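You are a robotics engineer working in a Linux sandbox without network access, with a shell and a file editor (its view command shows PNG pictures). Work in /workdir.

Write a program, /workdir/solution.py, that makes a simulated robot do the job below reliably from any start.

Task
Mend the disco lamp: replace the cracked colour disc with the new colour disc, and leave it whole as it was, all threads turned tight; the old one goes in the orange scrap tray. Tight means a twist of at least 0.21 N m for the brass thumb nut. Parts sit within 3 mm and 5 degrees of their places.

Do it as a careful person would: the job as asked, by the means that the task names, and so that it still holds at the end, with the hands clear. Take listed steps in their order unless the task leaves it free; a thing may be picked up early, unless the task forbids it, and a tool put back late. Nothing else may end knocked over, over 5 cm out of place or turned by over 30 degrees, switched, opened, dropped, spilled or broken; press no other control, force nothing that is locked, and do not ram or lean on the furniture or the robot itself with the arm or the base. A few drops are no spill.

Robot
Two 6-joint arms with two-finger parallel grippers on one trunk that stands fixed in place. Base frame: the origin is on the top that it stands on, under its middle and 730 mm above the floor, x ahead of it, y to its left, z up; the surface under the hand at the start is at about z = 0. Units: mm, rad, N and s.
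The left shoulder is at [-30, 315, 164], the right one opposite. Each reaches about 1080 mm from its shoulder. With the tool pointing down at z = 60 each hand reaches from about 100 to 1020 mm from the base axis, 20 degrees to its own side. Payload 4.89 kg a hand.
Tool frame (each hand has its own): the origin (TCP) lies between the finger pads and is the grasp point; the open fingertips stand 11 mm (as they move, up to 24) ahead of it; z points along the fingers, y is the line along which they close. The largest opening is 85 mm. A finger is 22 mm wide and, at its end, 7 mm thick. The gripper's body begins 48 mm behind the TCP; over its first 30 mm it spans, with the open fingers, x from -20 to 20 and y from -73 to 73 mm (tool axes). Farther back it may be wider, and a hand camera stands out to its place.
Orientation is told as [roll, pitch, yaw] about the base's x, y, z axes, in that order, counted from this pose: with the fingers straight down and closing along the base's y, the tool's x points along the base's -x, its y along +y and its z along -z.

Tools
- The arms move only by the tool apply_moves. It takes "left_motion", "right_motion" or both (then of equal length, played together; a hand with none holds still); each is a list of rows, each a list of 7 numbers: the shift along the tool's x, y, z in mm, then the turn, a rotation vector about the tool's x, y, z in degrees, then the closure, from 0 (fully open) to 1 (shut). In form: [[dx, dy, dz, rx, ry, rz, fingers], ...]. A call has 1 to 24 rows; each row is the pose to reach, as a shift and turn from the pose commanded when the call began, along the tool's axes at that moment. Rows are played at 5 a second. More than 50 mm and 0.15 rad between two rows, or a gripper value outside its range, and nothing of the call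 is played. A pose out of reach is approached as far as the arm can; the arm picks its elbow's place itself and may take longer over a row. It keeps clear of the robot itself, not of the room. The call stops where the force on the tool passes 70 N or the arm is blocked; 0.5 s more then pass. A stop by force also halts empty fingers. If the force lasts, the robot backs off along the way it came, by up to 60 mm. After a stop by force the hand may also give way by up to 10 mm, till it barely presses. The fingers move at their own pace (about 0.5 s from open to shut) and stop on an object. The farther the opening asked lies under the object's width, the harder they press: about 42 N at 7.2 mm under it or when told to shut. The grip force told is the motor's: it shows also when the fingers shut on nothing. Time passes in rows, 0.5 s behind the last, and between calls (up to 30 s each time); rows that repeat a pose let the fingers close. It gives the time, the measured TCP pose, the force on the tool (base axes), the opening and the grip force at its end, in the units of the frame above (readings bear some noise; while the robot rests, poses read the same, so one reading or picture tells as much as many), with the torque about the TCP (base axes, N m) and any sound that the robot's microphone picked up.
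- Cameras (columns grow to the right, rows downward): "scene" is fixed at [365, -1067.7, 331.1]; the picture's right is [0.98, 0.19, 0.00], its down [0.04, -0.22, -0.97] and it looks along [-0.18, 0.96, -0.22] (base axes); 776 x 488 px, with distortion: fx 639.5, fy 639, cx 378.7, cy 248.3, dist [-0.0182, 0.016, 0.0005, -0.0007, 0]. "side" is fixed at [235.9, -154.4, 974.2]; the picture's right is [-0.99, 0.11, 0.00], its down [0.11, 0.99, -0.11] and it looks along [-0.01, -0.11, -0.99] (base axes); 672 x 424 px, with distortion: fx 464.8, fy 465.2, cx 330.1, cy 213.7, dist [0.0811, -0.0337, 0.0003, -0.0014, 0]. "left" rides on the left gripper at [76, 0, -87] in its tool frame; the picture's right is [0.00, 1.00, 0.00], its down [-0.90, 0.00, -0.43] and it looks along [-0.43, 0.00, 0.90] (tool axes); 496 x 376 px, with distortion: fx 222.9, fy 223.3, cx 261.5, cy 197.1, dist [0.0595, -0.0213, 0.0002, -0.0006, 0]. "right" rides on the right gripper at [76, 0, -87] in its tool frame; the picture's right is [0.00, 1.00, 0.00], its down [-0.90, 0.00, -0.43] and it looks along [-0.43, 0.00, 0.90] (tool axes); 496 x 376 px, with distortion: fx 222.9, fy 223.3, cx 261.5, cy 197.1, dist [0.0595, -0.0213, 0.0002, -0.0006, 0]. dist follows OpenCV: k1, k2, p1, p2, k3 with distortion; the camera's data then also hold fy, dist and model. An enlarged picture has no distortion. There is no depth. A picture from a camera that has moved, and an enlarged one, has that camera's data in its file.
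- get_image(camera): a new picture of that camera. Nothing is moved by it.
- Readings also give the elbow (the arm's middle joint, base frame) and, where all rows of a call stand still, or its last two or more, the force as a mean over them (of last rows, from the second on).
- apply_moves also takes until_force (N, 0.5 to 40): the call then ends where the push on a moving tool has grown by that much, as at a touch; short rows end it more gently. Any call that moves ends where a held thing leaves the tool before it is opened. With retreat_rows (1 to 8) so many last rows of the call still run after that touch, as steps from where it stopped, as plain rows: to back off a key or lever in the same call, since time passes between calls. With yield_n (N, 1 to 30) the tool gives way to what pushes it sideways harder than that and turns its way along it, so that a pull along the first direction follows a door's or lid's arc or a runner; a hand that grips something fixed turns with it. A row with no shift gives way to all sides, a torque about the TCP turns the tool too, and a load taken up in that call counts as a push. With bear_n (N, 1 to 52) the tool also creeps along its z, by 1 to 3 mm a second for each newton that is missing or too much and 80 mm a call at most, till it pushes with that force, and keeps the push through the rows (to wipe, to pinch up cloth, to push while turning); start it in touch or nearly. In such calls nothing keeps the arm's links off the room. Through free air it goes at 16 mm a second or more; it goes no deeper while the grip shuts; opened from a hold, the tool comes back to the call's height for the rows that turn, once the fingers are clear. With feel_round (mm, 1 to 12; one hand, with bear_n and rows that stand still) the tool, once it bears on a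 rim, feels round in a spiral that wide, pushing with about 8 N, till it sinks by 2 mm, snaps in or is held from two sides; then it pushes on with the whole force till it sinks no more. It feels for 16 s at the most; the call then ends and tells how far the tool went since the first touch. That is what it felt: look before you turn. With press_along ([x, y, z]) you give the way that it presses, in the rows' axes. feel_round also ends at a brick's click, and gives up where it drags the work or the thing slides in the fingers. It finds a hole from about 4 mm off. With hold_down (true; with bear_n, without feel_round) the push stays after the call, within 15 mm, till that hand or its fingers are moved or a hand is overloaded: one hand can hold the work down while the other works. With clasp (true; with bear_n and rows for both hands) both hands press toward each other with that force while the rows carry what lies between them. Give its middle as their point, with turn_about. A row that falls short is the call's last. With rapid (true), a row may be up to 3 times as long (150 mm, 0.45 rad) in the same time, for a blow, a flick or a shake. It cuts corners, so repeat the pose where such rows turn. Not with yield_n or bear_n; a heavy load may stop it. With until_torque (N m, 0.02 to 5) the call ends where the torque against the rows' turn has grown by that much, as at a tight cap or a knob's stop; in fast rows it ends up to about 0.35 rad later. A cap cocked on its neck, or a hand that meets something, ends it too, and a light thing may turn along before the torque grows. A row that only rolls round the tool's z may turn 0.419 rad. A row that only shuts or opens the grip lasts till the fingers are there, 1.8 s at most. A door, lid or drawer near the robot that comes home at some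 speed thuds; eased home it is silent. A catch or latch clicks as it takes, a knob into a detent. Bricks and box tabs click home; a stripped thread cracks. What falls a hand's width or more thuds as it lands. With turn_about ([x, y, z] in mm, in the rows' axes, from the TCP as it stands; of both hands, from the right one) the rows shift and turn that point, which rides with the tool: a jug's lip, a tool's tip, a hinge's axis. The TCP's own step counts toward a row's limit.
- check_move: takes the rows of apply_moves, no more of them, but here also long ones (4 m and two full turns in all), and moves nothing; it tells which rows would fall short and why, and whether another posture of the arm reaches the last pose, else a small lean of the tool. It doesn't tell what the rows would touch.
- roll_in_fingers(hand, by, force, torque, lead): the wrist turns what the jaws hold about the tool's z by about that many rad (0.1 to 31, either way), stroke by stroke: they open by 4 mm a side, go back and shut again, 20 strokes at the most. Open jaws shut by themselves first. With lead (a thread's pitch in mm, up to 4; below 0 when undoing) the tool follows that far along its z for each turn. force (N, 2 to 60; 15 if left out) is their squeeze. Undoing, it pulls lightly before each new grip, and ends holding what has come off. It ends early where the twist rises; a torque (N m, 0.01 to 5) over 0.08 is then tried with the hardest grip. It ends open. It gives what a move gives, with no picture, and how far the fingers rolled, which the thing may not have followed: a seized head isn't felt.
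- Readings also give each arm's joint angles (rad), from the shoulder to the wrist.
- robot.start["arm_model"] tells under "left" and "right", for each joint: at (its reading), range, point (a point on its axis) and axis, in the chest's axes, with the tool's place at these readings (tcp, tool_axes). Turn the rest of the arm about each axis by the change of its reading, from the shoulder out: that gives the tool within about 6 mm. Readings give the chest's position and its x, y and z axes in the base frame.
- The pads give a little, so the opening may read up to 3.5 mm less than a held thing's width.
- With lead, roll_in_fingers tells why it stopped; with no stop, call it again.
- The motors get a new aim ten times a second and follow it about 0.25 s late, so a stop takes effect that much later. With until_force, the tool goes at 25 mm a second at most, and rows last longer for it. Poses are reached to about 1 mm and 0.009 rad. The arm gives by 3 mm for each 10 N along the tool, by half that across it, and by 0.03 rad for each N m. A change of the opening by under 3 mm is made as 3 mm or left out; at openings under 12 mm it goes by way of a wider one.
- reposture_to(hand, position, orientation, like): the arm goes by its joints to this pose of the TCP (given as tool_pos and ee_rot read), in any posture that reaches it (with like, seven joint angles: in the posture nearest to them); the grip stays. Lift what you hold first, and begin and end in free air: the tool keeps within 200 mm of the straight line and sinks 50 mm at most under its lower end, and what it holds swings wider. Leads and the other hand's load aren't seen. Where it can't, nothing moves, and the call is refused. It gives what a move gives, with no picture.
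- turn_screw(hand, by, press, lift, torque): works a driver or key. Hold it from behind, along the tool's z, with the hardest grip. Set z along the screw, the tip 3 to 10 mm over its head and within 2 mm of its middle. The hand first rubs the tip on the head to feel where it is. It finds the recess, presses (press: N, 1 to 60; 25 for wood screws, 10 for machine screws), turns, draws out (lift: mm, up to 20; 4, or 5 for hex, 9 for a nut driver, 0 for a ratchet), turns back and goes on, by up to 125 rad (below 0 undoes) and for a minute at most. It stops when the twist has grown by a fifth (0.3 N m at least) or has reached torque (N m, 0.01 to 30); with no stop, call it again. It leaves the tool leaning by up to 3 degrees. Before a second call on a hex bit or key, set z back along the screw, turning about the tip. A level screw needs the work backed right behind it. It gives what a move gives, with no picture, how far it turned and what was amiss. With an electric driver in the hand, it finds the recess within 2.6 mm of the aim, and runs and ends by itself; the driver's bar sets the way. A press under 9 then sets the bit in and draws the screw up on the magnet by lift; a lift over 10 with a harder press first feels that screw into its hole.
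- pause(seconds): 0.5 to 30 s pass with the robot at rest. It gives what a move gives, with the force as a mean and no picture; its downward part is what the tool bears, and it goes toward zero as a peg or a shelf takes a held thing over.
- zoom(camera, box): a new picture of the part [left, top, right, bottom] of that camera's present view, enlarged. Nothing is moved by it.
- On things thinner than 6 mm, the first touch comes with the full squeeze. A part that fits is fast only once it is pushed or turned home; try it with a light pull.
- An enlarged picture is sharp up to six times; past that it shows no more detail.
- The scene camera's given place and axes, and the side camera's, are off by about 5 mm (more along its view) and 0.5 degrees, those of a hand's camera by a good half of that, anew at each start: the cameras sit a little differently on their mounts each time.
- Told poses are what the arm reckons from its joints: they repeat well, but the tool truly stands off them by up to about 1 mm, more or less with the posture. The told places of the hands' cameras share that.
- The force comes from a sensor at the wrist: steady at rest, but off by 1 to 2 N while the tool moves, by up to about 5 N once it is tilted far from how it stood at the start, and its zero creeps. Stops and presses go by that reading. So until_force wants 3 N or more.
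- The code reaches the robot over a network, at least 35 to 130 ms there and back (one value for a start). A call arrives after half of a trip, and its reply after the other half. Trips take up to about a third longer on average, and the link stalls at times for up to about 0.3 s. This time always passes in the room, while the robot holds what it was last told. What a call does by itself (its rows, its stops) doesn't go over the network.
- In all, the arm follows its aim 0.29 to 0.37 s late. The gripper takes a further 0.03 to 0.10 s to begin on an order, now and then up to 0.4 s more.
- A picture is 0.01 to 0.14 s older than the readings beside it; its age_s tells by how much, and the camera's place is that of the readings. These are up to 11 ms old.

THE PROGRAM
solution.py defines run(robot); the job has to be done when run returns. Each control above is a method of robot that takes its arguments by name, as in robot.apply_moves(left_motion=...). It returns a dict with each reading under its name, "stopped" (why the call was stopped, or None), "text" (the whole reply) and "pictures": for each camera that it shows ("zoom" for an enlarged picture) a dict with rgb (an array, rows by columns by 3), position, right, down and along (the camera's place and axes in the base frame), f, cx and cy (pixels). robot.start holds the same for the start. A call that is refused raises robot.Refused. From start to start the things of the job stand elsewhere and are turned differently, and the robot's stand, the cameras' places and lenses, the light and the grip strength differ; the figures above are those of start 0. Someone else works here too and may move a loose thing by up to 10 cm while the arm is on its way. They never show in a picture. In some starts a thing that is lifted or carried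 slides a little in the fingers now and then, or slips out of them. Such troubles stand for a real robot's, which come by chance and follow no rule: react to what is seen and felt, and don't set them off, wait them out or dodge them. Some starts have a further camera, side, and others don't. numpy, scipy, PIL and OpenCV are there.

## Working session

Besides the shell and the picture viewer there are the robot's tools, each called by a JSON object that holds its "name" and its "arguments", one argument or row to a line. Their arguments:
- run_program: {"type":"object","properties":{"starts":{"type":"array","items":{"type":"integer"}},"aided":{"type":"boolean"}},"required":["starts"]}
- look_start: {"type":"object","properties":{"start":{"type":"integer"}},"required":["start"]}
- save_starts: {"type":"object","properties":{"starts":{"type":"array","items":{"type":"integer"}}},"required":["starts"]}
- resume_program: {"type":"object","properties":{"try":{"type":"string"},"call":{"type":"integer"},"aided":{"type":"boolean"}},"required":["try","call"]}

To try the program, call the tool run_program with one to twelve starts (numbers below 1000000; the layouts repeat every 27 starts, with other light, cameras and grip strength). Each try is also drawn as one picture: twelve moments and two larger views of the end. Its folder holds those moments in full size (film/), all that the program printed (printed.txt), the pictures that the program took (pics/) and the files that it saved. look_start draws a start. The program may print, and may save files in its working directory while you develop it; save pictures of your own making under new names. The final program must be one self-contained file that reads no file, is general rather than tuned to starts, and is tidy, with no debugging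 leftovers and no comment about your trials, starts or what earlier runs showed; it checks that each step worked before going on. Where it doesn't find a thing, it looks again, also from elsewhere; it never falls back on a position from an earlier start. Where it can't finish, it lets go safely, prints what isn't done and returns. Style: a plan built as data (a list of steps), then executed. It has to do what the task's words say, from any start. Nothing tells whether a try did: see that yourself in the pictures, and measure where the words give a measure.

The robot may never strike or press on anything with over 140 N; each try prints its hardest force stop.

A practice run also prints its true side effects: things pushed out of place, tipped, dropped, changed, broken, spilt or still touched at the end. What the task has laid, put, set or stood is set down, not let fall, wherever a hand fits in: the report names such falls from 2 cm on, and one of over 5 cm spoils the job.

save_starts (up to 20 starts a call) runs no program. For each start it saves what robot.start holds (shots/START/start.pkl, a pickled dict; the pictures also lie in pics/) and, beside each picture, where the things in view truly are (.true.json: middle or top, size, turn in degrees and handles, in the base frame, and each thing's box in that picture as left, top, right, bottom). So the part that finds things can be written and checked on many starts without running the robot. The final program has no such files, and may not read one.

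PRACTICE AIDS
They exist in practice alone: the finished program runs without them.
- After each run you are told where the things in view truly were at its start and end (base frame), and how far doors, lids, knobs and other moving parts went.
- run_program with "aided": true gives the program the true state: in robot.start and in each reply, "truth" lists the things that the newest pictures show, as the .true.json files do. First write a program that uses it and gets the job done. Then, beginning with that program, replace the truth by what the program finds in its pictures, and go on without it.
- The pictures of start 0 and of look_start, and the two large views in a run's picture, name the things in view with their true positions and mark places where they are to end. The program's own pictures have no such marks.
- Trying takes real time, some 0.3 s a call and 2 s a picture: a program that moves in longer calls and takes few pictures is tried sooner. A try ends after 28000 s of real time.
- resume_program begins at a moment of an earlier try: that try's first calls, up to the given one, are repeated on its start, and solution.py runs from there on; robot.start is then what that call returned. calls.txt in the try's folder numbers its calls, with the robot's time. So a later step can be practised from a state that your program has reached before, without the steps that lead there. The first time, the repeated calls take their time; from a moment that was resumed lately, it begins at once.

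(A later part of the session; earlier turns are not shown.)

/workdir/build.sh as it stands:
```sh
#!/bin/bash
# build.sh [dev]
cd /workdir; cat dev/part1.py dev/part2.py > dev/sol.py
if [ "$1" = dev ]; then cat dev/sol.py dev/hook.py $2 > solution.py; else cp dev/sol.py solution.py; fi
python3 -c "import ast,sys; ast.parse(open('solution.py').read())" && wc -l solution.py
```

```bash
cd /workdir; sed -n '421,$p' dev/part2.py; cat dev/hook.py
```

```text
        middle, turns = part.top - np.mean(ends) * part.axis, sorted(range(-105, 106, 15), key=abs)
        ways = []
        for turn in turns:
            x, y, z = part.axis @ facing(self.lamp.yaw + turn)
            tilt = np.degrees(np.arctan2(-x, -z))
            ways += [(max(abs(tilt - lean) - LEAN, 12), abs(lean), abs(turn), turn, lean, tilt)
                     for lean in np.linspace(-LEAN, LEAN, 5) if abs(y) < 0.14]
        for *_, turn, lean, tilt in sorted(ways):
            axes = facing(self.lamp.yaw + turn) @ about("y", lean)
            position = middle - (PINCH - radius / 3) * axes[:, 2]
            lowest = (position + self.arm.outline() @ axes.T)[:, 2].min()
            position[2] += max(self.ground(middle)[2] + 1.5 - lowest, 0)
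            if not self.has_room(part, position, axes):
                continue
            for end_turn in sorted(turns, key=lambda other: abs(other - turn)):
                end_axes = facing(self.lamp.yaw + end_turn) @ about("y", np.clip(lean - tilt, -LEAN, LEAN))
                carry = end_axes @ axes.T
                end = lying(part.kind, spot, carry @ part.axis) + carry @ (position - part.top), end_axes
                if self.has_room(part, *end):
                    return (position, axes), end
        return None

    def turn_up(self, part):
        """Set a toppled part down on a free spot, turned toward upright as far as the hand can lean."""
        arm, spot, width = self.arm, self.free_spot(part), 2 * part.kind.pieces[0][0]
        opening = arm.opening = min(width + 16, FULL)
        ways = self.turning(part, spot)
        if not ways:
            self.crowded = part
            raise Mishap(f"there is no room to stand the {part.name} up")
        start, end = ways
        part.suspect(part.top, part.yaw)
        self.travel(start[0] + HOVER * UP, start[1])
        if not arm.go(start, step=5, until_force=6):
            raise Mishap(f"the fingers met something on the way to the toppled {part.name}")
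        arm.set_opening(width - 5)
        if abs(arm.read("width") - width) > 3.5:
            raise Mishap(f"the fingers missed the toppled {part.name}")
        arm.shift(HOVER * UP, step=10)
        arm.go((np.r_[start[0][:2], 200], start[1]))
        self.travel(end[0] + 25 * UP, end[1])
        arm.shift(-40 * UP, step=3, until_force=3)
        arm.set_opening(width + 5)
        arm.set_opening(opening)
        arm.shift(1.5 * HOVER * UP, step=20)
        self.stands_at(part, spot + part.kind.foot * UP, self.lamp.yaw)

    def reach_for(self, part, wrist=None):
        """Find a part and bring the open fingers down round it, if asked with the wrist rolled to an angle."""
        self.find(part)
        grasp = self.grasp(part)
        if grasp is None:
            self.crowded = part
            raise Mishap(f"there is no room to take the {part.name}")
        self.move((grasp[0] + HOVER * part.axis, grasp[1]))
        if wrist is not None:
            self.arm.roll_to(wrist)
        if not self.move((grasp[0], self.arm.aim[1]), step=5, until_force=6):
            raise Mishap(f"the fingers met something on the way to the {part.name}")

    def close_on(self, part):
        self.arm.set_opening(part.kind.squeeze)
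        if abs(self.arm.read("width") - part.kind.width) > 3:
            raise Mishap(f"the fingers missed the {part.name}")

    def lift(self, part):
        """Draw the gripped part straight up until it is free."""
        position, axes = self.arm.pose()
        self.held, self.hold = part, (axes.T @ (part.top - position), axes.T @ part.axis)
        self.clutter[part.blocks()[0].outside(self.plan_points) < 20] = 0
        fitted, part.fitted = part.fitted, False
        if not self.move((self.arm.aim[0] + HOVER * UP, self.arm.aim[1]), step=5, until_force=18):
            self.move((position, axes), step=5, until_force=5)
            self.held, part.fitted = None, fitted
            raise Mishap(f"the {part.name} is stuck")

    def take(self, part):
        if self.held is part:
            return
        self.reach_for(part)
        if part.kind is NUT and part.fitted:
            return self.unscrew(part)
        self.close_on(part)
        self.lift(part)

    def check_hold(self):
        """See how the part sits in the fingers now; tell whether it could be seen."""
        kind, (position, axes) = self.held.kind, self.arm.pose()
        top, axis = position + axes @ self.hold[0], axes @ self.hold[1]
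        if kind is GUARD:
            pair = self.find_pair([(kind.rings, top + side * STUD_X * axes[:, 1]) for side in (1, -1)], axis)
            if not pair:
                return False
            middle, span, camera = pair
            top = camera + (middle - camera) * 2 * STUD_X / np.linalg.norm(span)
        else:
            view = self.arm.look(top - 0.3 * kind.foot * axis, kind.bulk[0][2] + 14)
            others = [(top + rise * axis, Rotation.from_rotvec(tilt * axes[:, 1], degrees=True).apply(axis))
                      for rise in (-8, -4, 0, 4) for tilt in range(-16, 17, 4)]
            warp = np.eye(3) - kind.oval * np.outer(axes[:, 1], axes[:, 1])
            top, axis, share = measure(view, kind.rings, top, axis, others, 9, warp)
            if share < SEEN:
                return False
        self.hold = axes.T @ (top - position), axes.T @ axis
        return True

    def pose_for(self, top):
        """The pose that holds the carried part level, with its top at a point."""
        axes = facing(self.lamp.yaw)
        axes = swing(axes @ self.hold[1], UP) @ axes
        return top - axes @ self.hold[0], axes

    def bring(self, top):
        """Hold the carried part level at a point; tell whether it was seen in the fingers there."""
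        self.travel(*self.pose_for(top))
        seen = self.check_hold()
        self.move(self.pose_for(top))
        return seen

    def lower(self, top, *forces):
        """Lower the carried part till it bears; tell whether it got down to the point for its top."""
        position, axes = self.pose_for(top)
        for force in forces:
            if self.move((position - 11 * UP, axes), step=3, until_force=force):
                raise Mishap(f"nothing bears the {self.held.name}")
            if self.arm.pose()[0][2] < position[2] + 4.5:
                return True
        return False

    def release(self, top):
        """Let the part go where it bears, rise, and see that it stands."""
        part, self.held = self.held, None
        self.note(part, top, self.lamp.yaw)
        self.arm.set_opening(self.arm.read("width") + 4)
        self.arm.set_opening(part.kind.opening)
        self.arm.shift(HOVER * UP, step=20)
        if not self.sight(part):
            raise Mishap(f"the {part.name} is not where it was left")

    def put_down(self, foot):
        top = foot + self.held.kind.foot * UP
        level = self.bring(top + 35 * UP)
        if not self.lower(top, 3, 5) and level:
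            self.clutter[apart(self.plan_points, foot) < 30] = 1
            raise Mishap("something lies in the way")
        self.release(top)

    def press(self, force):
        """Push down in small steps up to a force, and ease off."""
        start, rest = self.arm.aim, self.arm.read("contact_force")[2]
        for _ in range(14):
            self.arm.shift(-1.5 * UP)
            if self.arm.read("contact_force")[2] - rest > force:
                return self.move(start)
        raise Mishap(f"the {self.held.name} does not bear")

    def comes_off(self, nut):
        """Pull lightly at a nut; tell whether it follows."""
        start = self.arm.aim
        self.close_on(nut)
        if self.arm.shift(5 * UP, step=1, until_force=4):
            return True
        self.arm.go(start)
        return False

    def turn_tight(self):
        """Turn a nut that has come down in small steps with the hardest grip; tell whether it got tight."""
        self.arm.roll_to(min(self.arm.wrist(), STROKE - 120), NUT.opening)
        rest = self.arm.read("wrist_torque")[2]
        self.arm.set_opening(NUT.squeeze - 3)
        for _ in range(30):
            self.arm.roll(4)
            if self.arm.read("wrist_torque")[2] - rest > TIGHT:
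                return True
        return False

    # The steps of the plan

    def find_lamp(self):
        """Find the lamp by its guard, give it to the nearer arm and send the other one away."""
        plate = (*PLATE, GUARD.seat)
        pictures = [p for name, p in self.robot.start["pictures"].items() if name not in ("left", "right")]
        if self.arm:
            for arm in self.arms:
                arm.stand_by()
            pictures = [self.robot.get_image(camera=name)["pictures"][name] for name in self.robot.start["pictures"]]
        self.arm = self.arm or self.arms[0]
        guard, contrast = find_block([View(p) for p in pictures], "purple", [plate, (7, 46, 135)],
                                     np.array([450, 0, 0]), 600, np.arange(-180, 0, 10), 5)
        if contrast < 0.2:
            raise Mishap("the lamp is not seen")
        self.arm, other = sorted(self.arms, key=lambda arm: apart(arm.base, guard.top))
        other.stand_by()
        self.place_lamp(guard.top, -90)
        self.arm.shift(max(380 - self.arm.aim[0][2], 0) * UP)
        for _ in range(2):
            self.travel(self.lamp.at(0, 20, 330), facing(self.lamp.yaw))
            view = self.arm.look()
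            guard, contrast = find_block([view], "purple", [plate], self.lamp.top, 200, np.arange(-180, 0, 3))
            if contrast < 0.3:
                raise Mishap("the lamp is not seen from above")
            self.place_lamp(guard.top, guard.yaw)

    def calibrate(self):
        """Work out how the camera sits on the hand from three views of the nuts."""
        sightings = []
        for height, turn in ((250, 0), (180, 80), (180, -80)):
            self.travel(self.lamp.at(0, 0, height), facing(self.lamp.yaw + turn))
            for index, nut in enumerate(self.nuts):
                view = self.arm.look(nut.top, 32)
                fit = find_rings(view, NUT.rings, [(nut.top + rise * UP, UP) for rise in (-3, 3)], 16)
                if fit.share < SEEN:
                    raise Mishap(f"the {nut.name} is not seen")
                sightings.append((index, view.picture, view.pixel(fit.top), view.scale(fit.top)))

        def misses(x):
            tops = np.c_[x[6:].reshape(2, 2), [NUT.seat] * 2]
            seen = [(View(picture, x[:6]).pixel(tops[index]) - pixel) / scale
                    for index, picture, pixel, scale in sightings]
            return np.r_[np.ravel(seen), x[:3] * 0.03, x[3:6] * 20, apart(*tops) - 2 * STUD_X]

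        result = least_squares(misses, np.r_[self.arm.fix, self.nuts[0].top[:2], self.nuts[1].top[:2]])
        if abs(result.fun).max() > 1:
            raise Mishap("the views of the nuts disagree")
        self.arm.fix, ends = result.x[:6], result.x[6:].reshape(2, 2)
        self.place_lamp(ends.mean(0), heading(ends[0] - ends[1]))
        self.survey()

    def unscrew(self, nut):
        """Undo a nut stroke by stroke until a light pull draws it off, and end holding it."""
        arm = self.arm
        self.reach_for(nut, STROKE)
        self.close_on(nut)
        arm.roll(-16, rate=2)
        loose_top = NUT.seat + NUT.proud if nut.fitted else nut.top[2]
        thread = loose_top - nut.top[2]
        strokes = int((thread + PITCH) / TRAVEL) + 1 if thread > PITCH else 0
        for stroke in range(strokes + 8):
            if stroke >= strokes and self.comes_off(nut):
                break
            if stroke:
                arm.roll_to(STROKE, NUT.opening - 2)
            climb = np.clip(loose_top + NUT.grip - arm.aim[0][2], 0, TRAVEL)
            arm.roll_to(-STROKE, NUT.width - 5, advance=-climb, until_torque=0.15)
        else:
            raise Mishap(f"the {nut.name} does not come off")
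        nut.top = np.r_[nut.top[:2], loose_top + 5]
        self.lift(nut)
        arm.roll_to(0)

    def set_aside(self, part):
        self.take(part)
        self.put_down(self.free_spot(part))

    def scrap(self, part):
        """Lay a part in the tray."""
        for shift in (150, -150):
            if not self.tray:
                self.survey(shift)
        if not self.tray:
            raise Mishap("the tray is not seen")
        self.take(part)
        self.put_down(self.tray.at(0, 0, TRAY_FLOOR))
        self.survey()
        if self.tray.outside(part.top) > -20:
            raise Mishap(f"the {part.name} is not in the tray")

    def check_scrap(self, part):
        """See that a part still lies in the tray, and if not, put it back."""
        self.find(part)
        if self.tray.outside(part.top) > -15:
            self.scrap(part)

    def fit(self, part):
        """Put a part on its seat, and see that it sits there."""
        kind = part.kind
        self.take(part)
        for _ in range(3):
            self.measure_lamp(max(150, kind.seat + kind.grip + HOVER))
            top = self.seat(part) + kind.proud * UP
            if not self.bring(top + HOVER * UP):
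                raise Mishap(f"the {part.name} is not seen in the fingers")
            if self.lower(top, 4, 8):
                break
            self.move(self.pose_for(top + HOVER * UP), step=10)
        else:
            raise Mishap(f"the {part.name} does not go on")
        if kind.press:
            self.press(kind.press)
        self.release(top)
        if np.linalg.norm(part.top - top) > 2.2 or angle(part.axis, UP) > 3:
            raise Mishap(f"the {part.name} does not sit right")

    def tighten(self, nut):
        """Screw a nut down stroke by stroke, slowly near its seat, and turn it tight."""
        arm = self.arm
        if not nut.fitted:
            self.fit(nut)
        self.reach_for(nut, -STROKE)
        if not nut.fitted:
            raise Mishap(f"the {nut.name} is off its stud")
        for _ in range(14):
            left = arm.aim[0][2] - NUT.grip - NUT.seat
            fast = left > 1.8 * PITCH
            if not arm.roll_to(STROKE, NUT.width - 5, advance=np.clip(left, 0, TRAVEL),
                               rate=23.7 if fast else 8, until_torque=0.15 if fast else 0.07) and self.turn_tight():
                break
            arm.roll_to(-STROKE, NUT.opening - 2)
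        else:
            raise Mishap(f"the {nut.name} does not get tight")
        arm.set_opening(NUT.opening)
        arm.shift(HOVER * UP, step=20)
        arm.roll_to(0)
        self.note(nut, self.seat(nut), self.lamp.yaw)
        if not self.approach(nut) or np.linalg.norm(nut.top - self.seat(nut)) > 2.2:
            self.fit(nut)
            raise Mishap(f"the {nut.name} got tight before it was down")

    def inspect(self):
        """See that the lamp stands with both nuts on, and take the hand clear."""
        self.measure_lamp()
        self.survey()

    # Mishaps

    def let_go(self):
        """Empty the hand, setting down what it still holds, and rise."""
        if self.held and self.holding():
            self.put_down(self.free_spot(self.held))
            return
        if self.held:
            self.held.suspect(self.ground(self.arm.pose()[0]) + self.held.kind.foot * UP, self.lamp.yaw)
            self.held = None
        self.arm.set_opening(max(self.arm.opening, self.arm.read("width") + 10))
        self.arm.shift(np.clip(250 - self.arm.aim[0][2], 0, HOVER) * UP, step=20)
        self.arm.roll_to(0)

    def make_room(self):
        """Move the nearest loose neighbour away from the part that the hand could not get at."""
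        part, self.crowded = self.crowded, None
        gaps = [(other.blocks()[0].outside(part.top), other.name) for other in self.parts.values()
                if not (other is part or other.fitted or other.lost)]
        gap, name = min(gaps, default=(np.inf, None))
        if gap < 60:
            self.take(self.parts[name])
            self.clutter[apart(self.plan_points, part.top) < 70] = 1
            self.put_down(self.free_spot(self.held))
        part.suspect(part.top, part.yaw)

    def give_up(self):
        for _ in range(TRIES if self.board else 0):
            with suppress(Mishap, self.robot.Refused):
                return self.let_go()

    def perform(self, action, *names):
        """Do one step of the plan; after a mishap, let go, look again and start the step anew."""
        for attempt in range(TRIES):
            try:
                if attempt and self.board:
                    self.let_go()
                if self.crowded:
                    self.make_room()
                if self.board and not self.held:
                    self.survey()
                    self.earlier = self.earlier if attempt else self.overview
                getattr(self, action)(*(self.parts[name] for name in names))
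                return True
            except (Mishap, self.robot.Refused) as mishap:
                print(f"{action} {' '.join(names)}: {mishap}")
        return False


def run(robot):
    job = Job(robot)
    for index, step in enumerate(PLAN):
        if not job.perform(*step):
            job.give_up()
            print("Not done:", "; ".join(" ".join(step).replace("_", " ") for step in PLAN[index:]))
            return
    print("The lamp is mended.")


# ---- development hook ----
import pickle as _pk, time as _tm, traceback as _tb
np.set_printoptions(precision=2, suppress=True, linewidth=200)
_TR = open('trace.txt', 'w'); _print = print
def print(*a):
    _print(*a, file=_TR, flush=True)
    if _tb.extract_stack()[-2].name in ('perform', 'run'): _print(_S['n'], *a)
_LOG = []; _S = dict(n=0, job=None, t=0, truth=None)
class _Proxy:
    def __init__(s, r): s.__dict__.update(_r=r, start=r.start, Refused=r.Refused)
    def __getattr__(s, k):
        def f(**kw):
            _S['n'] += 1
            j = _S['job']; r = _S['inject'](s._r, j, kw) if k == 'apply_moves' and _S.get('inject') else getattr(s._r, k)(**kw)
            if r.get('truth'): _S['truth'] = r['truth']
            if r.get('truth') and k == 'get_image': _S['wide'] = r['truth']
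            who = '/'.join([x.name for x in _tb.extract_stack()[:-1] if hasattr(Job, x.name) and x.name not in ('perform', 'move')][-3:])
            if k == 'apply_moves':
                h = 'left' if 'left_motion' in kw else 'right'; _S['t'] = r['t']
                ex = [l[:70] for l in r['text'].split('\n') if l.startswith(('stopped', 'heard')) or 'out of reach' in l]
                print(_S['n'], f"{r['t']:.0f}s", who, np.array(r[h + '_tool_pos']), np.degrees(r[h + '_ee_rot']).round(0), 'F', np.array(r[h + '_contact_force']), 'T', r[h + '_wrist_torque'][2], 'w', r[h + '_width'], *ex)
            elif k in ('zoom', 'get_image'):
                a = j.arm if j else None
                _LOG.append(dict(tag=who, n=_S['n'], pic=list(r['pictures'].values())[0], truth=r.get('truth'), p=a and a.pose()[0], R=a and a.pose()[1], fix=a and a.fix.copy()))
            elif k == 'check_move' and 'every row' not in r['text']: print(_S['n'], 'check', r['text'][:150])
            return r
        return f
def _true(p):
    ts = [t for t in _S['truth'] or [] if 'centre' in t and 'foot_top_z' in t and not any(w in t['name'] for w in ('board', 'leaflet', 'housing'))]
    if not ts: return ''
    t = min(ts, key=lambda t: np.linalg.norm(np.r_[t['centre'][:2], t['foot_top_z'][1]] - p))
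    return f"[true {t['name']} {t['centre'][:2]} z{t['foot_top_z']} tilt {t['tilt']}]"
_fr = find_rings
def find_rings(view, rings, guesses, *a, **k):
    f = _fr(view, rings, guesses, *a, **k)
    print('    ', _S['n'], f'rings{rings[0][0]}x{len(guesses)}', f.top, 'd', f.top - guesses[len(guesses) // 2][0], 'ax', np.degrees(f.axis[:2]).round(1), f'q{f.share:.2f}', _true(f.top) if len(guesses) == 1 else '')
    return f
_ff = find_fallen
def find_fallen(views, kind, ground):
    t0 = _tm.process_time(); f = _ff(views, kind, ground); pieces = kind.pieces
    m = f'fallen r{pieces[0][0]} views {len(views)} at {ground} -> {f.top} tilt {angle(f.axis, UP):.0f} head {heading(f.axis):.0f} q{f.share:.2f} {_tm.process_time() - t0:.0f}s {_true(ground + 15 * UP)}'
    print('    ', _S['n'], m); _print('   ', _S['n'], m)
    _LOG.append(dict(tag='FALLEN', n=_S['n'], pic=views[0].picture, truth=_S['truth'], ground=ground, fit=tuple(f), r=pieces[0][0], nv=len(views), fix=_S['job'].arm.fix.copy()))
    return f
_cd = Job.candidates
def _candidates(s, part, *a):
    r = _cd(s, part, *a)
    key = part.name.split()[-1] if 'disc' not in part.name else part.name.split()[0]
    m = f"candidates {part.name} {[[t.round().tolist() for t in q] for q in r]} true {[(t['centre'], t.get('tilt')) for t in _S.get('wide') or [] if key in t['name'] and 'goal' not in t['name']]}"
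    print('    ', _S['n'], m); _print('   ', _S['n'], m); return r
Job.candidates = _candidates
_fb = find_block
def find_block(views, colour, *a, **k):
    b, c = _fb(views, colour, *a, **k); print('    ', _S['n'], 'block', colour, b.top, round(float(b.yaw), 1), f'c{c:.2f}'); return b, c
_pf = Job.perform
def _perform(s, *step):
    _S['job'] = s; print('==', *step, 'call', _S['n'], 'fix', s.arm and s.arm.fix * [1, 1, 1, 57, 57, 57], 'lamp', s.lamp and (s.lamp.top[:2], round(float(s.lamp.yaw), 2)))
    return _pf(s, *step)
Job.perform = _perform
_run = run
def run(robot):
    try: _run(_Proxy(robot))
    finally: _pk.dump(_LOG, open('log.pkl', 'wb'))
```

```bash
cd /workdir; cp dev/part1.py dev/part1_v3.py; cp dev/part2.py dev/part2_v3.py; ./build.sh; grep -n "truth\|open(\|pickle" solution.py; ls runs | tail -30
```

```text
1225 solution.py
018_start34
018_start35
018_start36
018_start37
018_start38
019_start27
020_start27
020_start28
020_start29
020_start30
020_start31
020_start32
020_start33
020_start34
020_start35
020_start36
020_start37
020_start38
021_start30
021_start33
021_start38
021_start39
021_start40
021_start41
021_start42
021_start43
021_start54
021_start55
021_start58
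021_start61
```

{"name": "run_program", "arguments": {
  "starts": [81,82,83,84,85,86,87,88,89,90,91,92],
  "aided": false
}}

```text
start 81: the program ran to its end; ended at 774 s after 449 calls; force stops 0; side effects: none; picture: runs/022_start81/film.png
truly, at the start (base frame, mm): new colour disc middle [115.0, -168.0, 18.0], turned 166.0 degrees; prism dome middle [262.0, -262.0, 85.0], turned -45.0 degrees; purple dome guard middle [262.0, -262.0, 100.0], turned -45.0 degrees; red spindle cap middle [262.0, -262.0, 89.0], turned -45.0 degrees; brass thumb nut middle [214.0, -214.0, 74.0], turned -45.0 degrees; brass thumb nut middle [310.0, -310.0, 74.0], turned -45.0 degrees; cracked colour disc middle [262.0, -262.0, 71.0], turned -45.0 degrees; disco scrap top [407.0, -414.0, 13.0], turned -45.0 degrees; disco lamp leaflet middle [461.0, -15.0, 133.0], turned -42.0 degrees; orange scrap tray middle [407.0, -414.0, 20.0], turned -45.0 degrees; disco lamp housing middle [262.0, -262.0, 50.0], turned -45.0 degrees; disco lamp board middle [297.0, -226.0, 15.0], turned -45.0 degrees
truly, at the end (base frame, mm): new colour disc middle [261.0, -264.0, 71.0], turned 166.0 degrees; prism dome middle [262.0, -263.0, 85.0], turned -45.0 degrees; purple dome guard middle [262.0, -264.0, 100.0], turned -45.0 degrees; red spindle cap middle [262.0, -264.0, 89.0], turned -47.0 degrees; brass thumb nut middle [213.0, -216.0, 74.0], turned -141.0 degrees; brass thumb nut middle [310.0, -312.0, 74.0], turned -118.0 degrees; cracked colour disc middle [409.0, -418.0, 22.0], turned -45.0 degrees; disco scrap top [408.0, -414.0, 13.0], turned -45.0 degrees; disco lamp housing middle [262.0, -264.0, 50.0], turned -45.0 degrees; disco lamp board middle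 [298.0, -227.0, 15.0], turned -45.0 degrees; disco lamp leaflet middle [461.0, -15.0, 133.0], turned -42.0 degrees; orange scrap tray middle [408.0, -414.0, 20.0], turned -45.0 degrees
The lamp is mended.

start 82: the program ran to its end; ended at 822 s after 444 calls; force stops 0; side effects: none; picture: runs/022_start82/film.png
truly, at the start (base frame, mm): new colour disc middle [182.0, -95.0, 18.0], turned -52.0 degrees; prism dome middle [262.0, -262.0, 85.0], turned -45.0 degrees; purple dome guard middle [262.0, -262.0, 100.0], turned -45.0 degrees; red spindle cap middle [262.0, -262.0, 89.0], turned -45.0 degrees; brass thumb nut middle [214.0, -214.0, 74.0], turned -45.0 degrees; brass thumb nut middle [310.0, -310.0, 74.0], turned -45.0 degrees; cracked colour disc middle [262.0, -262.0, 71.0], turned -45.0 degrees; disco scrap top [407.0, -414.0, 13.0], turned -45.0 degrees; disco lamp leaflet middle [486.0, 4.0, 133.0], turned -53.0 degrees; orange scrap tray middle [407.0, -414.0, 20.0], turned -45.0 degrees; disco lamp housing middle [262.0, -262.0, 50.0], turned -45.0 degrees; disco lamp board middle [297.0, -226.0, 15.0], turned -45.0 degrees
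truly, at the end (base frame, mm): new colour disc middle [264.0, -263.0, 71.0], turned -52.0 degrees; prism dome middle [264.0, -263.0, 85.0], turned -45.0 degrees; purple dome guard middle [263.0, -264.0, 100.0], turned -45.0 degrees; red spindle cap middle [263.0, -263.0, 89.0], turned -45.0 degrees; brass thumb nut middle [215.0, -215.0, 74.0], turned -126.0 degrees; brass thumb nut middle [312.0, -311.0, 74.0], turned -110.0 degrees; cracked colour disc middle [411.0, -418.0, 22.0], turned -45.0 degrees; disco scrap top [409.0, -414.0, 13.0], turned -45.0 degrees; disco lamp housing middle [263.0, -263.0, 50.0], turned -45.0 degrees; disco lamp board middle [299.0, -226.0, 15.0], turned -45.0 degrees; disco lamp leaflet middle [486.0, 4.0, 133.0], turned -53.0 degrees; orange scrap tray middle [409.0, -414.0, 20.0], turned -45.0 degrees
The lamp is mended.

start 83: the program ran to its end; ended at 866 s after 491 calls; force stops 0; side effects: none; picture: runs/022_start83/film.png
truly, at the start (base frame, mm): new colour disc middle [156.0, -139.0, 18.0], turned 170.0 degrees; prism dome middle [262.0, -262.0, 85.0], turned -45.0 degrees; purple dome guard middle [262.0, -262.0, 100.0], turned -45.0 degrees; red spindle cap middle [262.0, -262.0, 89.0], turned -45.0 degrees; brass thumb nut middle [214.0, -214.0, 74.0], turned -45.0 degrees; brass thumb nut middle [310.0, -310.0, 74.0], turned -45.0 degrees; cracked colour disc middle [262.0, -262.0, 71.0], turned -45.0 degrees; disco scrap top [407.0, -414.0, 13.0], turned -45.0 degrees; disco lamp leaflet middle [453.0, 1.0, 133.0], turned -44.0 degrees; orange scrap tray middle [407.0, -414.0, 20.0], turned -45.0 degrees; disco lamp board middle [297.0, -226.0, 15.0], turned -45.0 degrees;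 disco lamp housing middle [262.0, -262.0, 50.0], turned -45.0 degrees
truly, at the end (base frame, mm): new colour disc middle [264.0, -261.0, 71.0], turned 170.0 degrees; prism dome middle [264.0, -262.0, 85.0], turned -44.0 degrees; purple dome guard middle [264.0, -262.0, 100.0], turned -44.0 degrees; red spindle cap middle [264.0, -262.0, 89.0], turned -44.0 degrees; brass thumb nut middle [215.0, -214.0, 74.0], turned 107.0 degrees; brass thumb nut middle [312.0, -309.0, 74.0], turned -175.0 degrees; cracked colour disc middle [412.0, -414.0, 22.0], turned -45.0 degrees; disco scrap top [409.0, -413.0, 13.0], turned -45.0 degrees; disco lamp housing middle [264.0, -262.0, 50.0], turned -44.0 degrees; disco lamp board middle [299.0, -226.0, 15.0], turned -45.0 degrees; disco lamp leaflet middle [453.0, 1.0, 133.0], turned -44.0 degrees; orange scrap tray middle [409.0, -413.0, 20.0], turned -45.0 degrees
The lamp is mended.

start 84: the program ran to its end; ended at 811 s after 476 calls; force stops 0; side effects: none; picture: runs/022_start84/film.png
truly, at the start (base frame, mm): new colour disc middle [114.0, -157.0, 22.0], turned 95.0 degrees; prism dome middle [262.0, -262.0, 85.0], turned -45.0 degrees; purple dome guard middle [262.0, -262.0, 100.0], turned -45.0 degrees; red spindle cap middle [262.0, -262.0, 89.0], turned -45.0 degrees; brass thumb nut middle [214.0, -214.0, 74.0], turned -45.0 degrees; brass thumb nut middle [310.0, -310.0, 74.0], turned -45.0 degrees; cracked colour disc middle [262.0, -262.0, 71.0], turned -45.0 degrees; disco scrap top [407.0, -414.0, 13.0], turned -45.0 degrees; disco lamp leaflet middle [477.0, -6.0, 133.0], turned -55.0 degrees; orange scrap tray middle [407.0, -414.0, 20.0], turned -45.0 degrees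; disco lamp board middle [297.0, -226.0, 15.0], turned -45.0 degrees; disco lamp housing middle [262.0, -262.0, 50.0], turned -45.0 degrees
truly, at the end (base frame, mm): new colour disc middle [262.0, -261.0, 71.0], turned 96.0 degrees; prism dome middle [263.0, -261.0, 85.0], turned -45.0 degrees; purple dome guard middle [262.0, -262.0, 100.0], turned -45.0 degrees; red spindle cap middle [262.0, -261.0, 89.0], turned -45.0 degrees; brass thumb nut middle [214.0, -214.0, 74.0], turned -125.0 degrees; brass thumb nut middle [311.0, -309.0, 74.0], turned -96.0 degrees; cracked colour disc middle [409.0, -414.0, 22.0], turned -45.0 degrees; disco scrap top [408.0, -413.0, 13.0], turned -45.0 degrees; disco lamp housing middle [262.0, -261.0, 50.0], turned -45.0 degrees; disco lamp board middle [298.0, -226.0, 15.0], turned -45.0 degrees; disco lamp leaflet middle [477.0, -6.0, 133.0], turned -55.0 degrees; orange scrap tray middle [408.0, -413.0, 20.0], turned -45.0 degrees
The lamp is mended.

start 85: the program ran to its end; ended at 368 s after 189 calls; force stops 12, the hardest at 83 N; side effects: disco body was pushed out of place; disco body is still touched; disco worn is still touched; picture: runs/022_start85/film.png
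truly, at the start (base frame, mm): new colour disc middle [289.0, 271.0, 18.0], turned -71.0 degrees; prism dome middle [250.0, 80.0, 85.0], turned -90.0 degrees; purple dome guard middle [250.0, 80.0, 100.0], turned -90.0 degrees; red spindle cap middle [250.0, 80.0, 89.0], turned -90.0 degrees; brass thumb nut middle [250.0, 148.0, 74.0], turned -90.0 degrees; brass thumb nut middle [250.0, 12.0, 74.0], turned -90.0 degrees; cracked colour disc middle [250.0, 80.0, 71.0], turned -90.0 degrees; disco scrap top [245.0, -130.0, 13.0], turned -90.0 degrees; disco lamp housing middle [250.0, 80.0, 50.0], turned -90.0 degrees; disco lamp board middle [300.0, 80.0, 15.0], turned -90.0 degrees; disco lamp leaflet middle [593.0, 186.0, 133.0], turned -81.0 degrees; orange scrap tray middle [245.0, -130.0, 20.0], turned -90.0 degrees
truly, at the end (base frame, mm): new colour disc middle [277.0, 292.0, 18.0], turned -48.0 degrees; prism dome middle [389.0, -39.0, 40.0], turned -103.0 degrees; purple dome guard middle [416.0, 373.0, 48.0], turned -137.0 degrees; red spindle cap middle [376.0, -172.0, 17.0], turned -90.0 degrees; brass thumb nut middle [507.0, 421.0, 9.0], turned 55.0 degrees; brass thumb nut middle [377.0, -114.0, 18.0], turned -78.0 degrees; cracked colour disc middle [379.0, 298.0, 72.0], turned -86.0 degrees; disco scrap top [246.0, -130.0, 13.0], turned -90.0 degrees; disco lamp housing middle [378.0, 298.0, 51.0], turned -86.0 degrees; disco lamp leaflet middle [618.0, 194.0, 133.0], turned -87.0 degrees; disco lamp board middle [301.0, 80.0, 15.0], turned -90.0 degrees
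scrap cracked disc: stopped in row 10 (left hand): the force on the tool passed its limit at 80 N (the readings are from after the stop); the commanded pose is now the measured one
scrap cracked disc: stopped in row 15 (left hand): the force on the tool passed its limit at 83 N (the readings are from after the stop); the commanded pose is now the measured one
scrap cracked disc: stopped in row 5 (left hand): the force on the tool passed its limit at 79 N (the readings are from after the stop); the commanded pose is now the measured one
scrap cracked disc: stopped in row 5 (left hand): the force on the tool passed its limit at 80 N (the readings are from after the stop); the commanded pose is now the measured one
scrap cracked disc: stopped in row 5 (left hand): the force on the tool passed its limit at 80 N (the readings are from after the stop); the commanded pose is now the measured one
scrap cracked disc: stopped in row 5 (left hand): the force on the tool passed its limit at 80 N (the readings are from after the stop); the commanded pose is now the measured one
Not done: scrap cracked disc; fit new disc; fit cap; fit dome; fit guard; fit left nut; tighten left nut; fit right nut; tighten right nut; check scrap cracked disc; inspect

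start 86: the program ran to its end; ended at 799 s after 469 calls; force stops 0; side effects: none; picture: runs/022_start86/film.png
truly, at the start (base frame, mm): new colour disc middle [122.0, -163.0, 18.0], turned 148.0 degrees; prism dome middle [262.0, -262.0, 85.0], turned -45.0 degrees; purple dome guard middle [262.0, -262.0, 100.0], turned -45.0 degrees; red spindle cap middle [262.0, -262.0, 89.0], turned -45.0 degrees; brass thumb nut middle [214.0, -214.0, 74.0], turned -45.0 degrees; brass thumb nut middle [310.0, -310.0, 74.0], turned -45.0 degrees; cracked colour disc middle [262.0, -262.0, 71.0], turned -45.0 degrees; disco scrap top [407.0, -414.0, 13.0], turned -45.0 degrees; disco lamp leaflet middle [476.0, -12.0, 133.0], turned -51.0 degrees; orange scrap tray middle [407.0, -414.0, 20.0], turned -45.0 degrees; disco lamp housing middle [262.0, -262.0, 50.0], turned -45.0 degrees; disco lamp board middle [297.0, -226.0, 15.0], turned -45.0 degrees
truly, at the end (base frame, mm): new colour disc middle [262.0, -260.0, 71.0], turned 149.0 degrees; prism dome middle [263.0, -261.0, 85.0], turned -44.0 degrees; purple dome guard middle [263.0, -261.0, 100.0], turned -45.0 degrees; red spindle cap middle [263.0, -260.0, 89.0], turned -44.0 degrees; brass thumb nut middle [214.0, -212.0, 74.0], turned -125.0 degrees; brass thumb nut middle [311.0, -307.0, 74.0], turned -119.0 degrees; cracked colour disc middle [409.0, -415.0, 22.0], turned -45.0 degrees; disco scrap top [407.0, -413.0, 13.0], turned -45.0 degrees; disco lamp housing middle [263.0, -260.0, 50.0], turned -44.0 degrees; disco lamp board middle [298.0, -225.0, 15.0], turned -45.0 degrees; disco lamp leaflet middle [476.0, -12.0, 133.0], turned -51.0 degrees; orange scrap tray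 middle [407.0, -413.0, 20.0], turned -45.0 degrees
set_aside guard: stopped in row 7 (right hand): the held thing left the tool; the commanded pose is now the measured one
The lamp is mended.

start 87: the program ran to its end; ended at 818 s after 456 calls; force stops 0; side effects: none; picture: runs/022_start87/film.png
truly, at the start (base frame, mm): new colour disc middle [130.0, -157.0, 18.0], turned -64.0 degrees; prism dome middle [262.0, -262.0, 85.0], turned -45.0 degrees; purple dome guard middle [262.0, -262.0, 100.0], turned -45.0 degrees; red spindle cap middle [262.0, -262.0, 89.0], turned -45.0 degrees; brass thumb nut middle [214.0, -214.0, 74.0], turned -45.0 degrees; brass thumb nut middle [310.0, -310.0, 74.0], turned -45.0 degrees; cracked colour disc middle [262.0, -262.0, 71.0], turned -45.0 degrees; disco scrap top [407.0, -414.0, 13.0], turned -45.0 degrees; orange scrap tray middle [407.0, -414.0, 20.0], turned -45.0 degrees; disco lamp leaflet middle [438.0, -13.0, 133.0], turned -42.0 degrees; disco lamp housing middle [262.0, -262.0, 50.0], turned -45.0 degrees; disco lamp board middle [297.0, -226.0, 15.0], turned -45.0 degrees
truly, at the end (base frame, mm): new colour disc middle [262.0, -264.0, 71.0], turned -66.0 degrees; prism dome middle [262.0, -264.0, 85.0], turned -45.0 degrees; purple dome guard middle [262.0, -264.0, 100.0], turned -45.0 degrees; red spindle cap middle [262.0, -264.0, 89.0], turned -42.0 degrees; brass thumb nut middle [214.0, -216.0, 74.0], turned -107.0 degrees; brass thumb nut middle [310.0, -312.0, 74.0], turned -90.0 degrees; cracked colour disc middle [410.0, -419.0, 22.0], turned -44.0 degrees; disco scrap top [408.0, -414.0, 13.0], turned -45.0 degrees; disco lamp housing middle [262.0,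 -264.0, 50.0], turned -45.0 degrees; disco lamp board middle [298.0, -227.0, 15.0], turned -45.0 degrees; disco lamp leaflet middle [438.0, -13.0, 133.0], turned -42.0 degrees; orange scrap tray middle [408.0, -414.0, 20.0], turned -45.0 degrees
The lamp is mended.

start 88: the program ran to its end; ended at 847 s after 501 calls; force stops 0; side effects: none; picture: runs/022_start88/film.png
truly, at the start (base frame, mm): new colour disc middle [325.0, 284.0, 18.0], turned -14.0 degrees; prism dome middle [250.0, 80.0, 85.0], turned -90.0 degrees; purple dome guard middle [250.0, 80.0, 100.0], turned -90.0 degrees; red spindle cap middle [250.0, 80.0, 89.0], turned -90.0 degrees; brass thumb nut middle [250.0, 148.0, 74.0], turned -90.0 degrees; brass thumb nut middle [250.0, 12.0, 74.0], turned -90.0 degrees; cracked colour disc middle [250.0, 80.0, 71.0], turned -90.0 degrees; disco scrap top [245.0, -130.0, 13.0], turned -90.0 degrees; disco lamp leaflet middle [601.0, 154.0, 133.0], turned -87.0 degrees; orange scrap tray middle [245.0, -130.0, 20.0], turned -90.0 degrees; disco lamp board middle [300.0, 80.0, 15.0], turned -90.0 degrees
truly, at the end (base frame, mm): new colour disc middle [249.0, 81.0, 71.0], turned -21.0 degrees; prism dome middle [249.0, 81.0, 85.0], turned -90.0 degrees; purple dome guard middle [249.0, 82.0, 100.0], turned -91.0 degrees; brass thumb nut middle [249.0, 149.0, 74.0], turned -151.0 degrees; brass thumb nut middle [249.0, 13.0, 74.0], turned -153.0 degrees; cracked colour disc middle [244.0, -133.0, 22.0], turned -90.0 degrees; disco scrap top [245.0, -130.0, 13.0], turned -90.0 degrees; disco lamp housing middle [249.0, 81.0, 50.0], turned -90.0 degrees; disco lamp board middle [300.0, 80.0, 15.0], turned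 -90.0 degrees; disco lamp leaflet middle [601.0, 154.0, 133.0], turned -87.0 degrees; orange scrap tray middle [245.0, -130.0, 20.0], turned -90.0 degrees
fit new disc: the new disc does not go on
The lamp is mended.

start 89: the program ran to its end; ended at 809 s after 487 calls; force stops 0; side effects: none; picture: runs/022_start89/film.png
truly, at the start (base frame, mm): new colour disc middle [200.0, 274.0, 18.0], turned -170.0 degrees; prism dome middle [250.0, 80.0, 85.0], turned -90.0 degrees; purple dome guard middle [250.0, 80.0, 100.0], turned -90.0 degrees; red spindle cap middle [250.0, 80.0, 89.0], turned -90.0 degrees; brass thumb nut middle [250.0, 148.0, 74.0], turned -90.0 degrees; brass thumb nut middle [250.0, 12.0, 74.0], turned -90.0 degrees; cracked colour disc middle [250.0, 80.0, 71.0], turned -90.0 degrees; disco scrap top [245.0, -130.0, 13.0], turned -90.0 degrees; disco lamp leaflet middle [586.0, 190.0, 133.0], turned -80.0 degrees; disco lamp board middle [300.0, 80.0, 15.0], turned -90.0 degrees; orange scrap tray middle [245.0, -130.0, 20.0], turned -90.0 degrees; disco lamp housing middle [250.0, 80.0, 50.0], turned -90.0 degrees
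truly, at the end (base frame, mm): new colour disc middle [252.0, 80.0, 71.0], turned -149.0 degrees; prism dome middle [252.0, 80.0, 85.0], turned -90.0 degrees; purple dome guard middle [252.0, 80.0, 100.0], turned -91.0 degrees; red spindle cap middle [252.0, 80.0, 89.0], turned -91.0 degrees; brass thumb nut middle [253.0, 148.0, 74.0], turned 158.0 degrees; brass thumb nut middle [252.0, 12.0, 74.0], turned -112.0 degrees; cracked colour disc middle [245.0, -133.0, 22.0], turned -92.0 degrees; disco scrap top [247.0, -131.0, 13.0], turned -90.0 degrees; disco lamp housing middle [252.0, 80.0, 50.0], turned -90.0 degrees; disco lamp board middle [302.0, 79.0, 15.0], turned -90.0 degrees; disco lamp leaflet middle [586.0, 190.0, 133.0], turned -80.0 degrees; orange scrap tray middle [247.0, -131.0, 20.0], turned -90.0 degrees
The lamp is mended.

start 90: the program ran to its end; ended at 816 s after 476 calls; force stops 0; side effects: none; picture: runs/022_start90/film.png
truly, at the start (base frame, mm): new colour disc middle [103.0, -174.0, 18.0], turned -173.0 degrees; prism dome middle [262.0, -262.0, 85.0], turned -45.0 degrees; purple dome guard middle [262.0, -262.0, 100.0], turned -45.0 degrees; red spindle cap middle [262.0, -262.0, 89.0], turned -45.0 degrees; brass thumb nut middle [214.0, -214.0, 74.0], turned -45.0 degrees; brass thumb nut middle [310.0, -310.0, 74.0], turned -45.0 degrees; cracked colour disc middle [262.0, -262.0, 71.0], turned -45.0 degrees; disco scrap top [407.0, -414.0, 13.0], turned -45.0 degrees; disco lamp leaflet middle [470.0, -6.0, 133.0], turned -45.0 degrees; orange scrap tray middle [407.0, -414.0, 20.0], turned -45.0 degrees; disco lamp housing middle [262.0, -262.0, 50.0], turned -45.0 degrees; disco lamp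 board middle [297.0, -226.0, 15.0], turned -45.0 degrees
truly, at the end (base frame, mm): new colour disc middle [261.0, -262.0, 71.0], turned -173.0 degrees; prism dome middle [261.0, -262.0, 85.0], turned -40.0 degrees; purple dome guard middle [261.0, -262.0, 100.0], turned -45.0 degrees; red spindle cap middle [261.0, -262.0, 89.0], turned -43.0 degrees; brass thumb nut middle [213.0, -215.0, 74.0], turned -125.0 degrees; brass thumb nut middle [309.0, -310.0, 74.0], turned -130.0 degrees; cracked colour disc middle [406.0, -415.0, 22.0], turned -44.0 degrees; disco scrap top [407.0, -414.0, 13.0], turned -45.0 degrees; disco lamp housing middle [261.0, -262.0, 50.0], turned -45.0 degrees; disco lamp board middle [298.0, -226.0, 15.0], turned -45.0 degrees; disco lamp leaflet middle [470.0, -6.0, 133.0], turned -45.0 degrees; orange scrap tray middle [407.0, -414.0, 20.0], turned -45.0 degrees
fit guard: stopped in row 9 (right hand): the held thing left the tool; the commanded pose is now the measured one
The lamp is mended.

start 91: the program ran to its end; ended at 880 s after 512 calls; force stops 0; side effects: none; picture: runs/022_start91/film.png
truly, at the start (base frame, mm): new colour disc middle [201.0, 241.0, 18.0], turned -24.0 degrees; prism dome middle [250.0, 80.0, 85.0], turned -90.0 degrees; purple dome guard middle [250.0, 80.0, 100.0], turned -90.0 degrees; red spindle cap middle [250.0, 80.0, 89.0], turned -90.0 degrees; brass thumb nut middle [250.0, 148.0, 74.0], turned -90.0 degrees; brass thumb nut middle [250.0, 12.0, 74.0], turned -90.0 degrees; cracked colour disc middle [250.0, 80.0, 71.0], turned -90.0 degrees; disco scrap top [245.0, -130.0, 13.0], turned -90.0 degrees; disco lamp leaflet middle [601.0, 111.0, 133.0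], turned -84.0 degrees
truly, at the end (base frame, mm): new colour disc middle [249.0, 80.0, 71.0], turned -24.0 degrees; prism dome middle [249.0, 79.0, 85.0], turned -90.0 degrees; purple dome guard middle [249.0, 79.0, 100.0], turned -90.0 degrees; red spindle cap middle [249.0, 79.0, 89.0], turned -90.0 degrees; brass thumb nut middle [249.0, 147.0, 74.0], turned -134.0 degrees; brass thumb nut middle [250.0, 11.0, 74.0], turned -153.0 degrees; cracked colour disc middle [245.0, -134.0, 22.0], turned -90.0 degrees; disco scrap top [246.0, -131.0, 13.0], turned -90.0 degrees; disco lamp housing middle [249.0, 79.0, 50.0], turned -90.0 degrees; disco lamp board middle [301.0, 79.0, 15.0], turned -90.0 degrees; disco lamp leaflet middle [601.0, 111.0, 133.0], turned -84.0 degrees; orange scrap tray middle [246.0, -131.0, 20.0], turned -90.0 degrees
fit left nut: the fingers missed the left nut
fit left nut: stopped in row 7 (left hand): the held thing left the tool; the commanded pose is now the measured one
The lamp is mended.

start 92: the program ran to its end; ended at 848 s after 486 calls; force stops 0; side effects: none; picture: runs/022_start92/film.png
truly, at the start (base frame, mm): new colour disc middle [90.0, -165.0, 18.0], turned -131.0 degrees; prism dome middle [262.0, -262.0, 85.0], turned -45.0 degrees; purple dome guard middle [262.0, -262.0, 100.0], turned -45.0 degrees; red spindle cap middle [262.0, -262.0, 89.0], turned -45.0 degrees; brass thumb nut middle [214.0, -214.0, 74.0], turned -45.0 degrees; brass thumb nut middle [310.0, -310.0, 74.0], turned -45.0 degrees; cracked colour disc middle [262.0, -262.0, 71.0], turned -45.0 degrees; disco scrap top [407.0, -414.0, 13.0], turned -45.0 degrees; disco lamp leaflet middle [457.0,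 4.0, 133.0], turned -43.0 degrees; orange scrap tray middle [407.0, -414.0, 20.0], turned -45.0 degrees; disco lamp housing middle [262.0, -262.0, 50.0], turned -45.0 degrees; disco lamp board middle [297.0, -226.0, 15.0], turned -45.0 degrees
truly, at the end (base frame, mm): new colour disc middle [264.0, -261.0, 71.0], turned -131.0 degrees; prism dome middle [263.0, -261.0, 85.0], turned -45.0 degrees; purple dome guard middle [264.0, -261.0, 100.0], turned -45.0 degrees; red spindle cap middle [264.0, -261.0, 89.0], turned -23.0 degrees; brass thumb nut middle [216.0, -213.0, 74.0], turned -170.0 degrees; brass thumb nut middle [312.0, -309.0, 74.0], turned -122.0 degrees; cracked colour disc middle [410.0, -414.0, 22.0], turned -45.0 degrees; disco scrap top [409.0, -413.0, 13.0], turned -45.0 degrees; disco lamp housing middle [264.0, -261.0, 50.0], turned -45.0 degrees; disco lamp board middle [299.0, -226.0, 15.0], turned -45.0 degrees; disco lamp leaflet middle [457.0, 4.0, 133.0], turned -43.0 degrees; orange scrap tray middle [409.0, -413.0, 20.0], turned -45.0 degrees
set_aside guard: something lies in the way
The lamp is mended.
```

View /workdir/runs/022_start85/film.png

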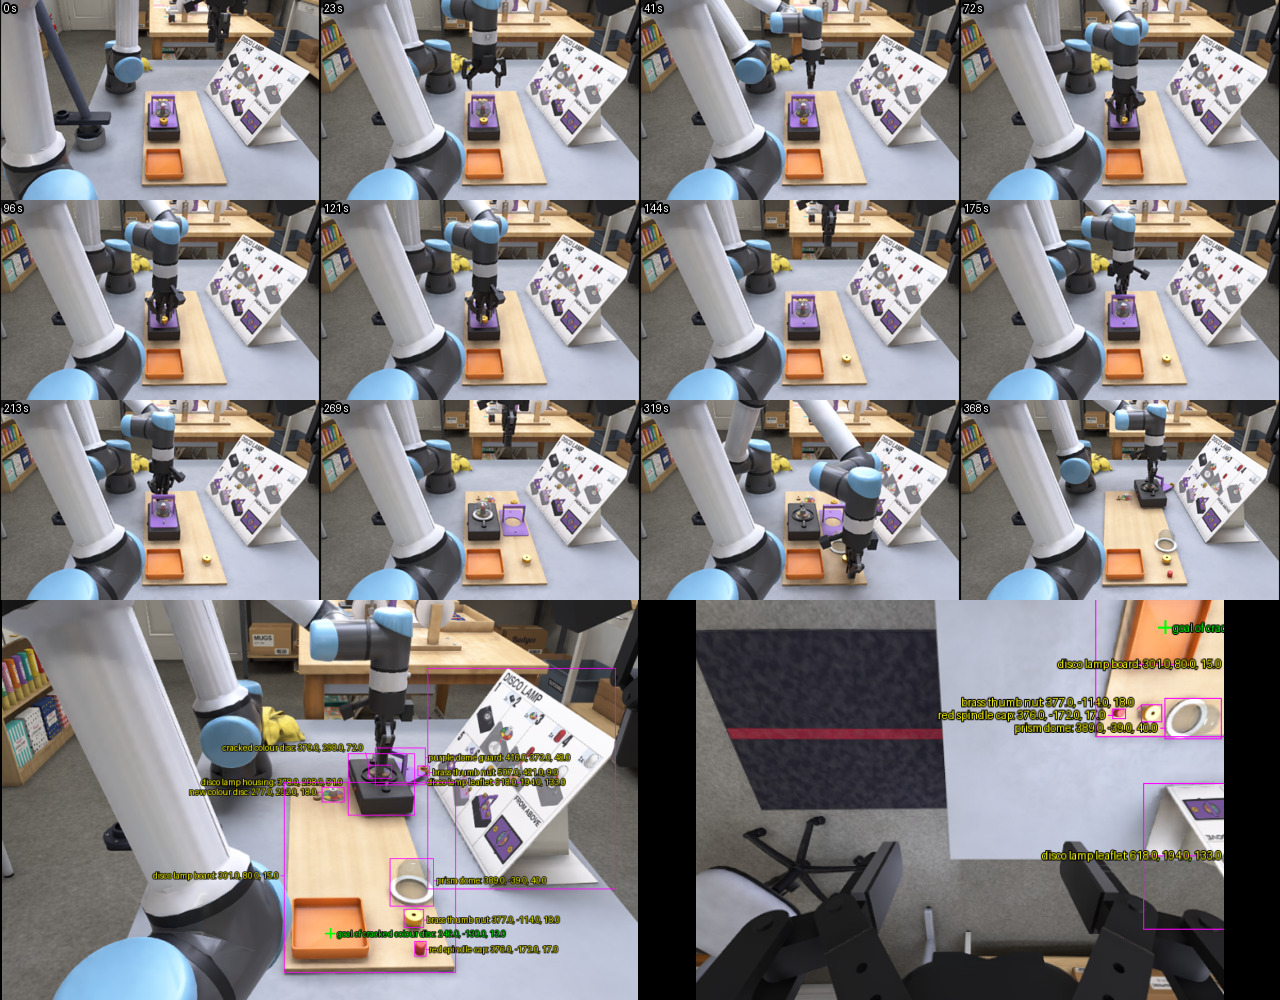

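```bash
cd /workdir/runs/022_start85; ls . film; ls pics | wc -l; cat printed.txt | cut -c1-200; wc calls.txt; tail -75 calls.txt | cut -c1-260
```

```text
.:
calls.txt
film
film.png
pics
printed.txt
solution.py

film:
00_0s.png
01_23s.png
02_41s.png
03_72s.png
04_96s.png
05_121s.png
06_144s.png
07_175s.png
08_213s.png
09_269s.png
10_319s.png
11_368s.png
82
scrap cracked disc: stopped in row 10 (left hand): the force on the tool passed its limit at 80 N (the readings are from after the stop); the commanded pose is now the measured one
scrap cracked disc: stopped in row 15 (left hand): the force on the tool passed its limit at 83 N (the readings are from after the stop); the commanded pose is now the measured one
scrap cracked disc: stopped in row 5 (left hand): the force on the tool passed its limit at 79 N (the readings are from after the stop); the commanded pose is now the measured one
scrap cracked disc: stopped in row 5 (left hand): the force on the tool passed its limit at 80 N (the readings are from after the stop); the commanded pose is now the measured one
scrap cracked disc: stopped in row 5 (left hand): the force on the tool passed its limit at 80 N (the readings are from after the stop); the commanded pose is now the measured one
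scrap cracked disc: stopped in row 5 (left hand): the force on the tool passed its limit at 80 N (the readings are from after the stop); the commanded pose is now the measured one
Not done: scrap cracked disc; fit new disc; fit cap; fit dome; fit guard; fit left nut; tighten left nut; fit right nut; tighten right nut; check scrap cracked disc; inspect
 189  756 4157 calls.txt
115 246.8 s check_move
116 247.6 s apply_moves
117 250.7 s apply_moves
118 252.1 s apply_moves
119 255.2 s apply_moves
120 257.7 s apply_moves
121 257.8 s zoom
122 257.9 s zoom
123 258.8 s apply_moves
124 262.2 s apply_moves
125 263.3 s apply_moves
126 264.3 s apply_moves
127 265.5 s apply_moves
128 265.6 s get_image
129 268.4 s apply_moves
130 268.4 s get_image
131 269.1 s check_move
132 269.2 s check_move
133 272.3 s apply_moves
134 272.3 s zoom
135 274.9 s check_move
136 275.7 s apply_moves
137 278.8 s apply_moves
138 279.8 s apply_moves
139 283.1 s apply_moves
140 285.8 s apply_moves
141 285.9 s zoom
142 287.8 s apply_moves
143 291.2 s apply_moves
144 292.6 s apply_moves
145 294.1 s apply_moves
146 295.3 s apply_moves
147 295.4 s zoom
148 298.3 s apply_moves
149 298.4 s get_image
150 299.2 s check_move
151 299.2 s check_move
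152 302.1 s apply_moves
153 302.2 s zoom
154 302.3 s check_move
155 303.1 s apply_moves
156 306.4 s apply_moves
157 307.4 s apply_moves
158 310.5 s apply_moves
159 313.8 s apply_moves
160 313.9 s zoom
161 315.5 s apply_moves
162 318.9 s apply_moves
163 320.0 s apply_moves
164 321.0 s apply_moves
165 322.3 s apply_moves
166 322.3 s zoom
167 326.1 s apply_moves
168 326.2 s get_image
169 327.0 s check_move
170 327.1 s check_move
171 329.5 s apply_moves
172 329.6 s zoom
173 332.0 s check_move
174 332.9 s apply_moves
175 336.1 s apply_moves
176 337.1 s apply_moves
177 340.2 s apply_moves
178 343.1 s apply_moves
179 347.3 s apply_moves
180 349.3 s apply_moves
181 351.4 s apply_moves
182 353.5 s apply_moves
183 355.6 s apply_moves
184 357.7 s apply_moves
185 359.8 s apply_moves
186 361.9 s apply_moves
187 364.0 s apply_moves
188 366.1 s apply_moves
189 368.2 s apply_moves
```

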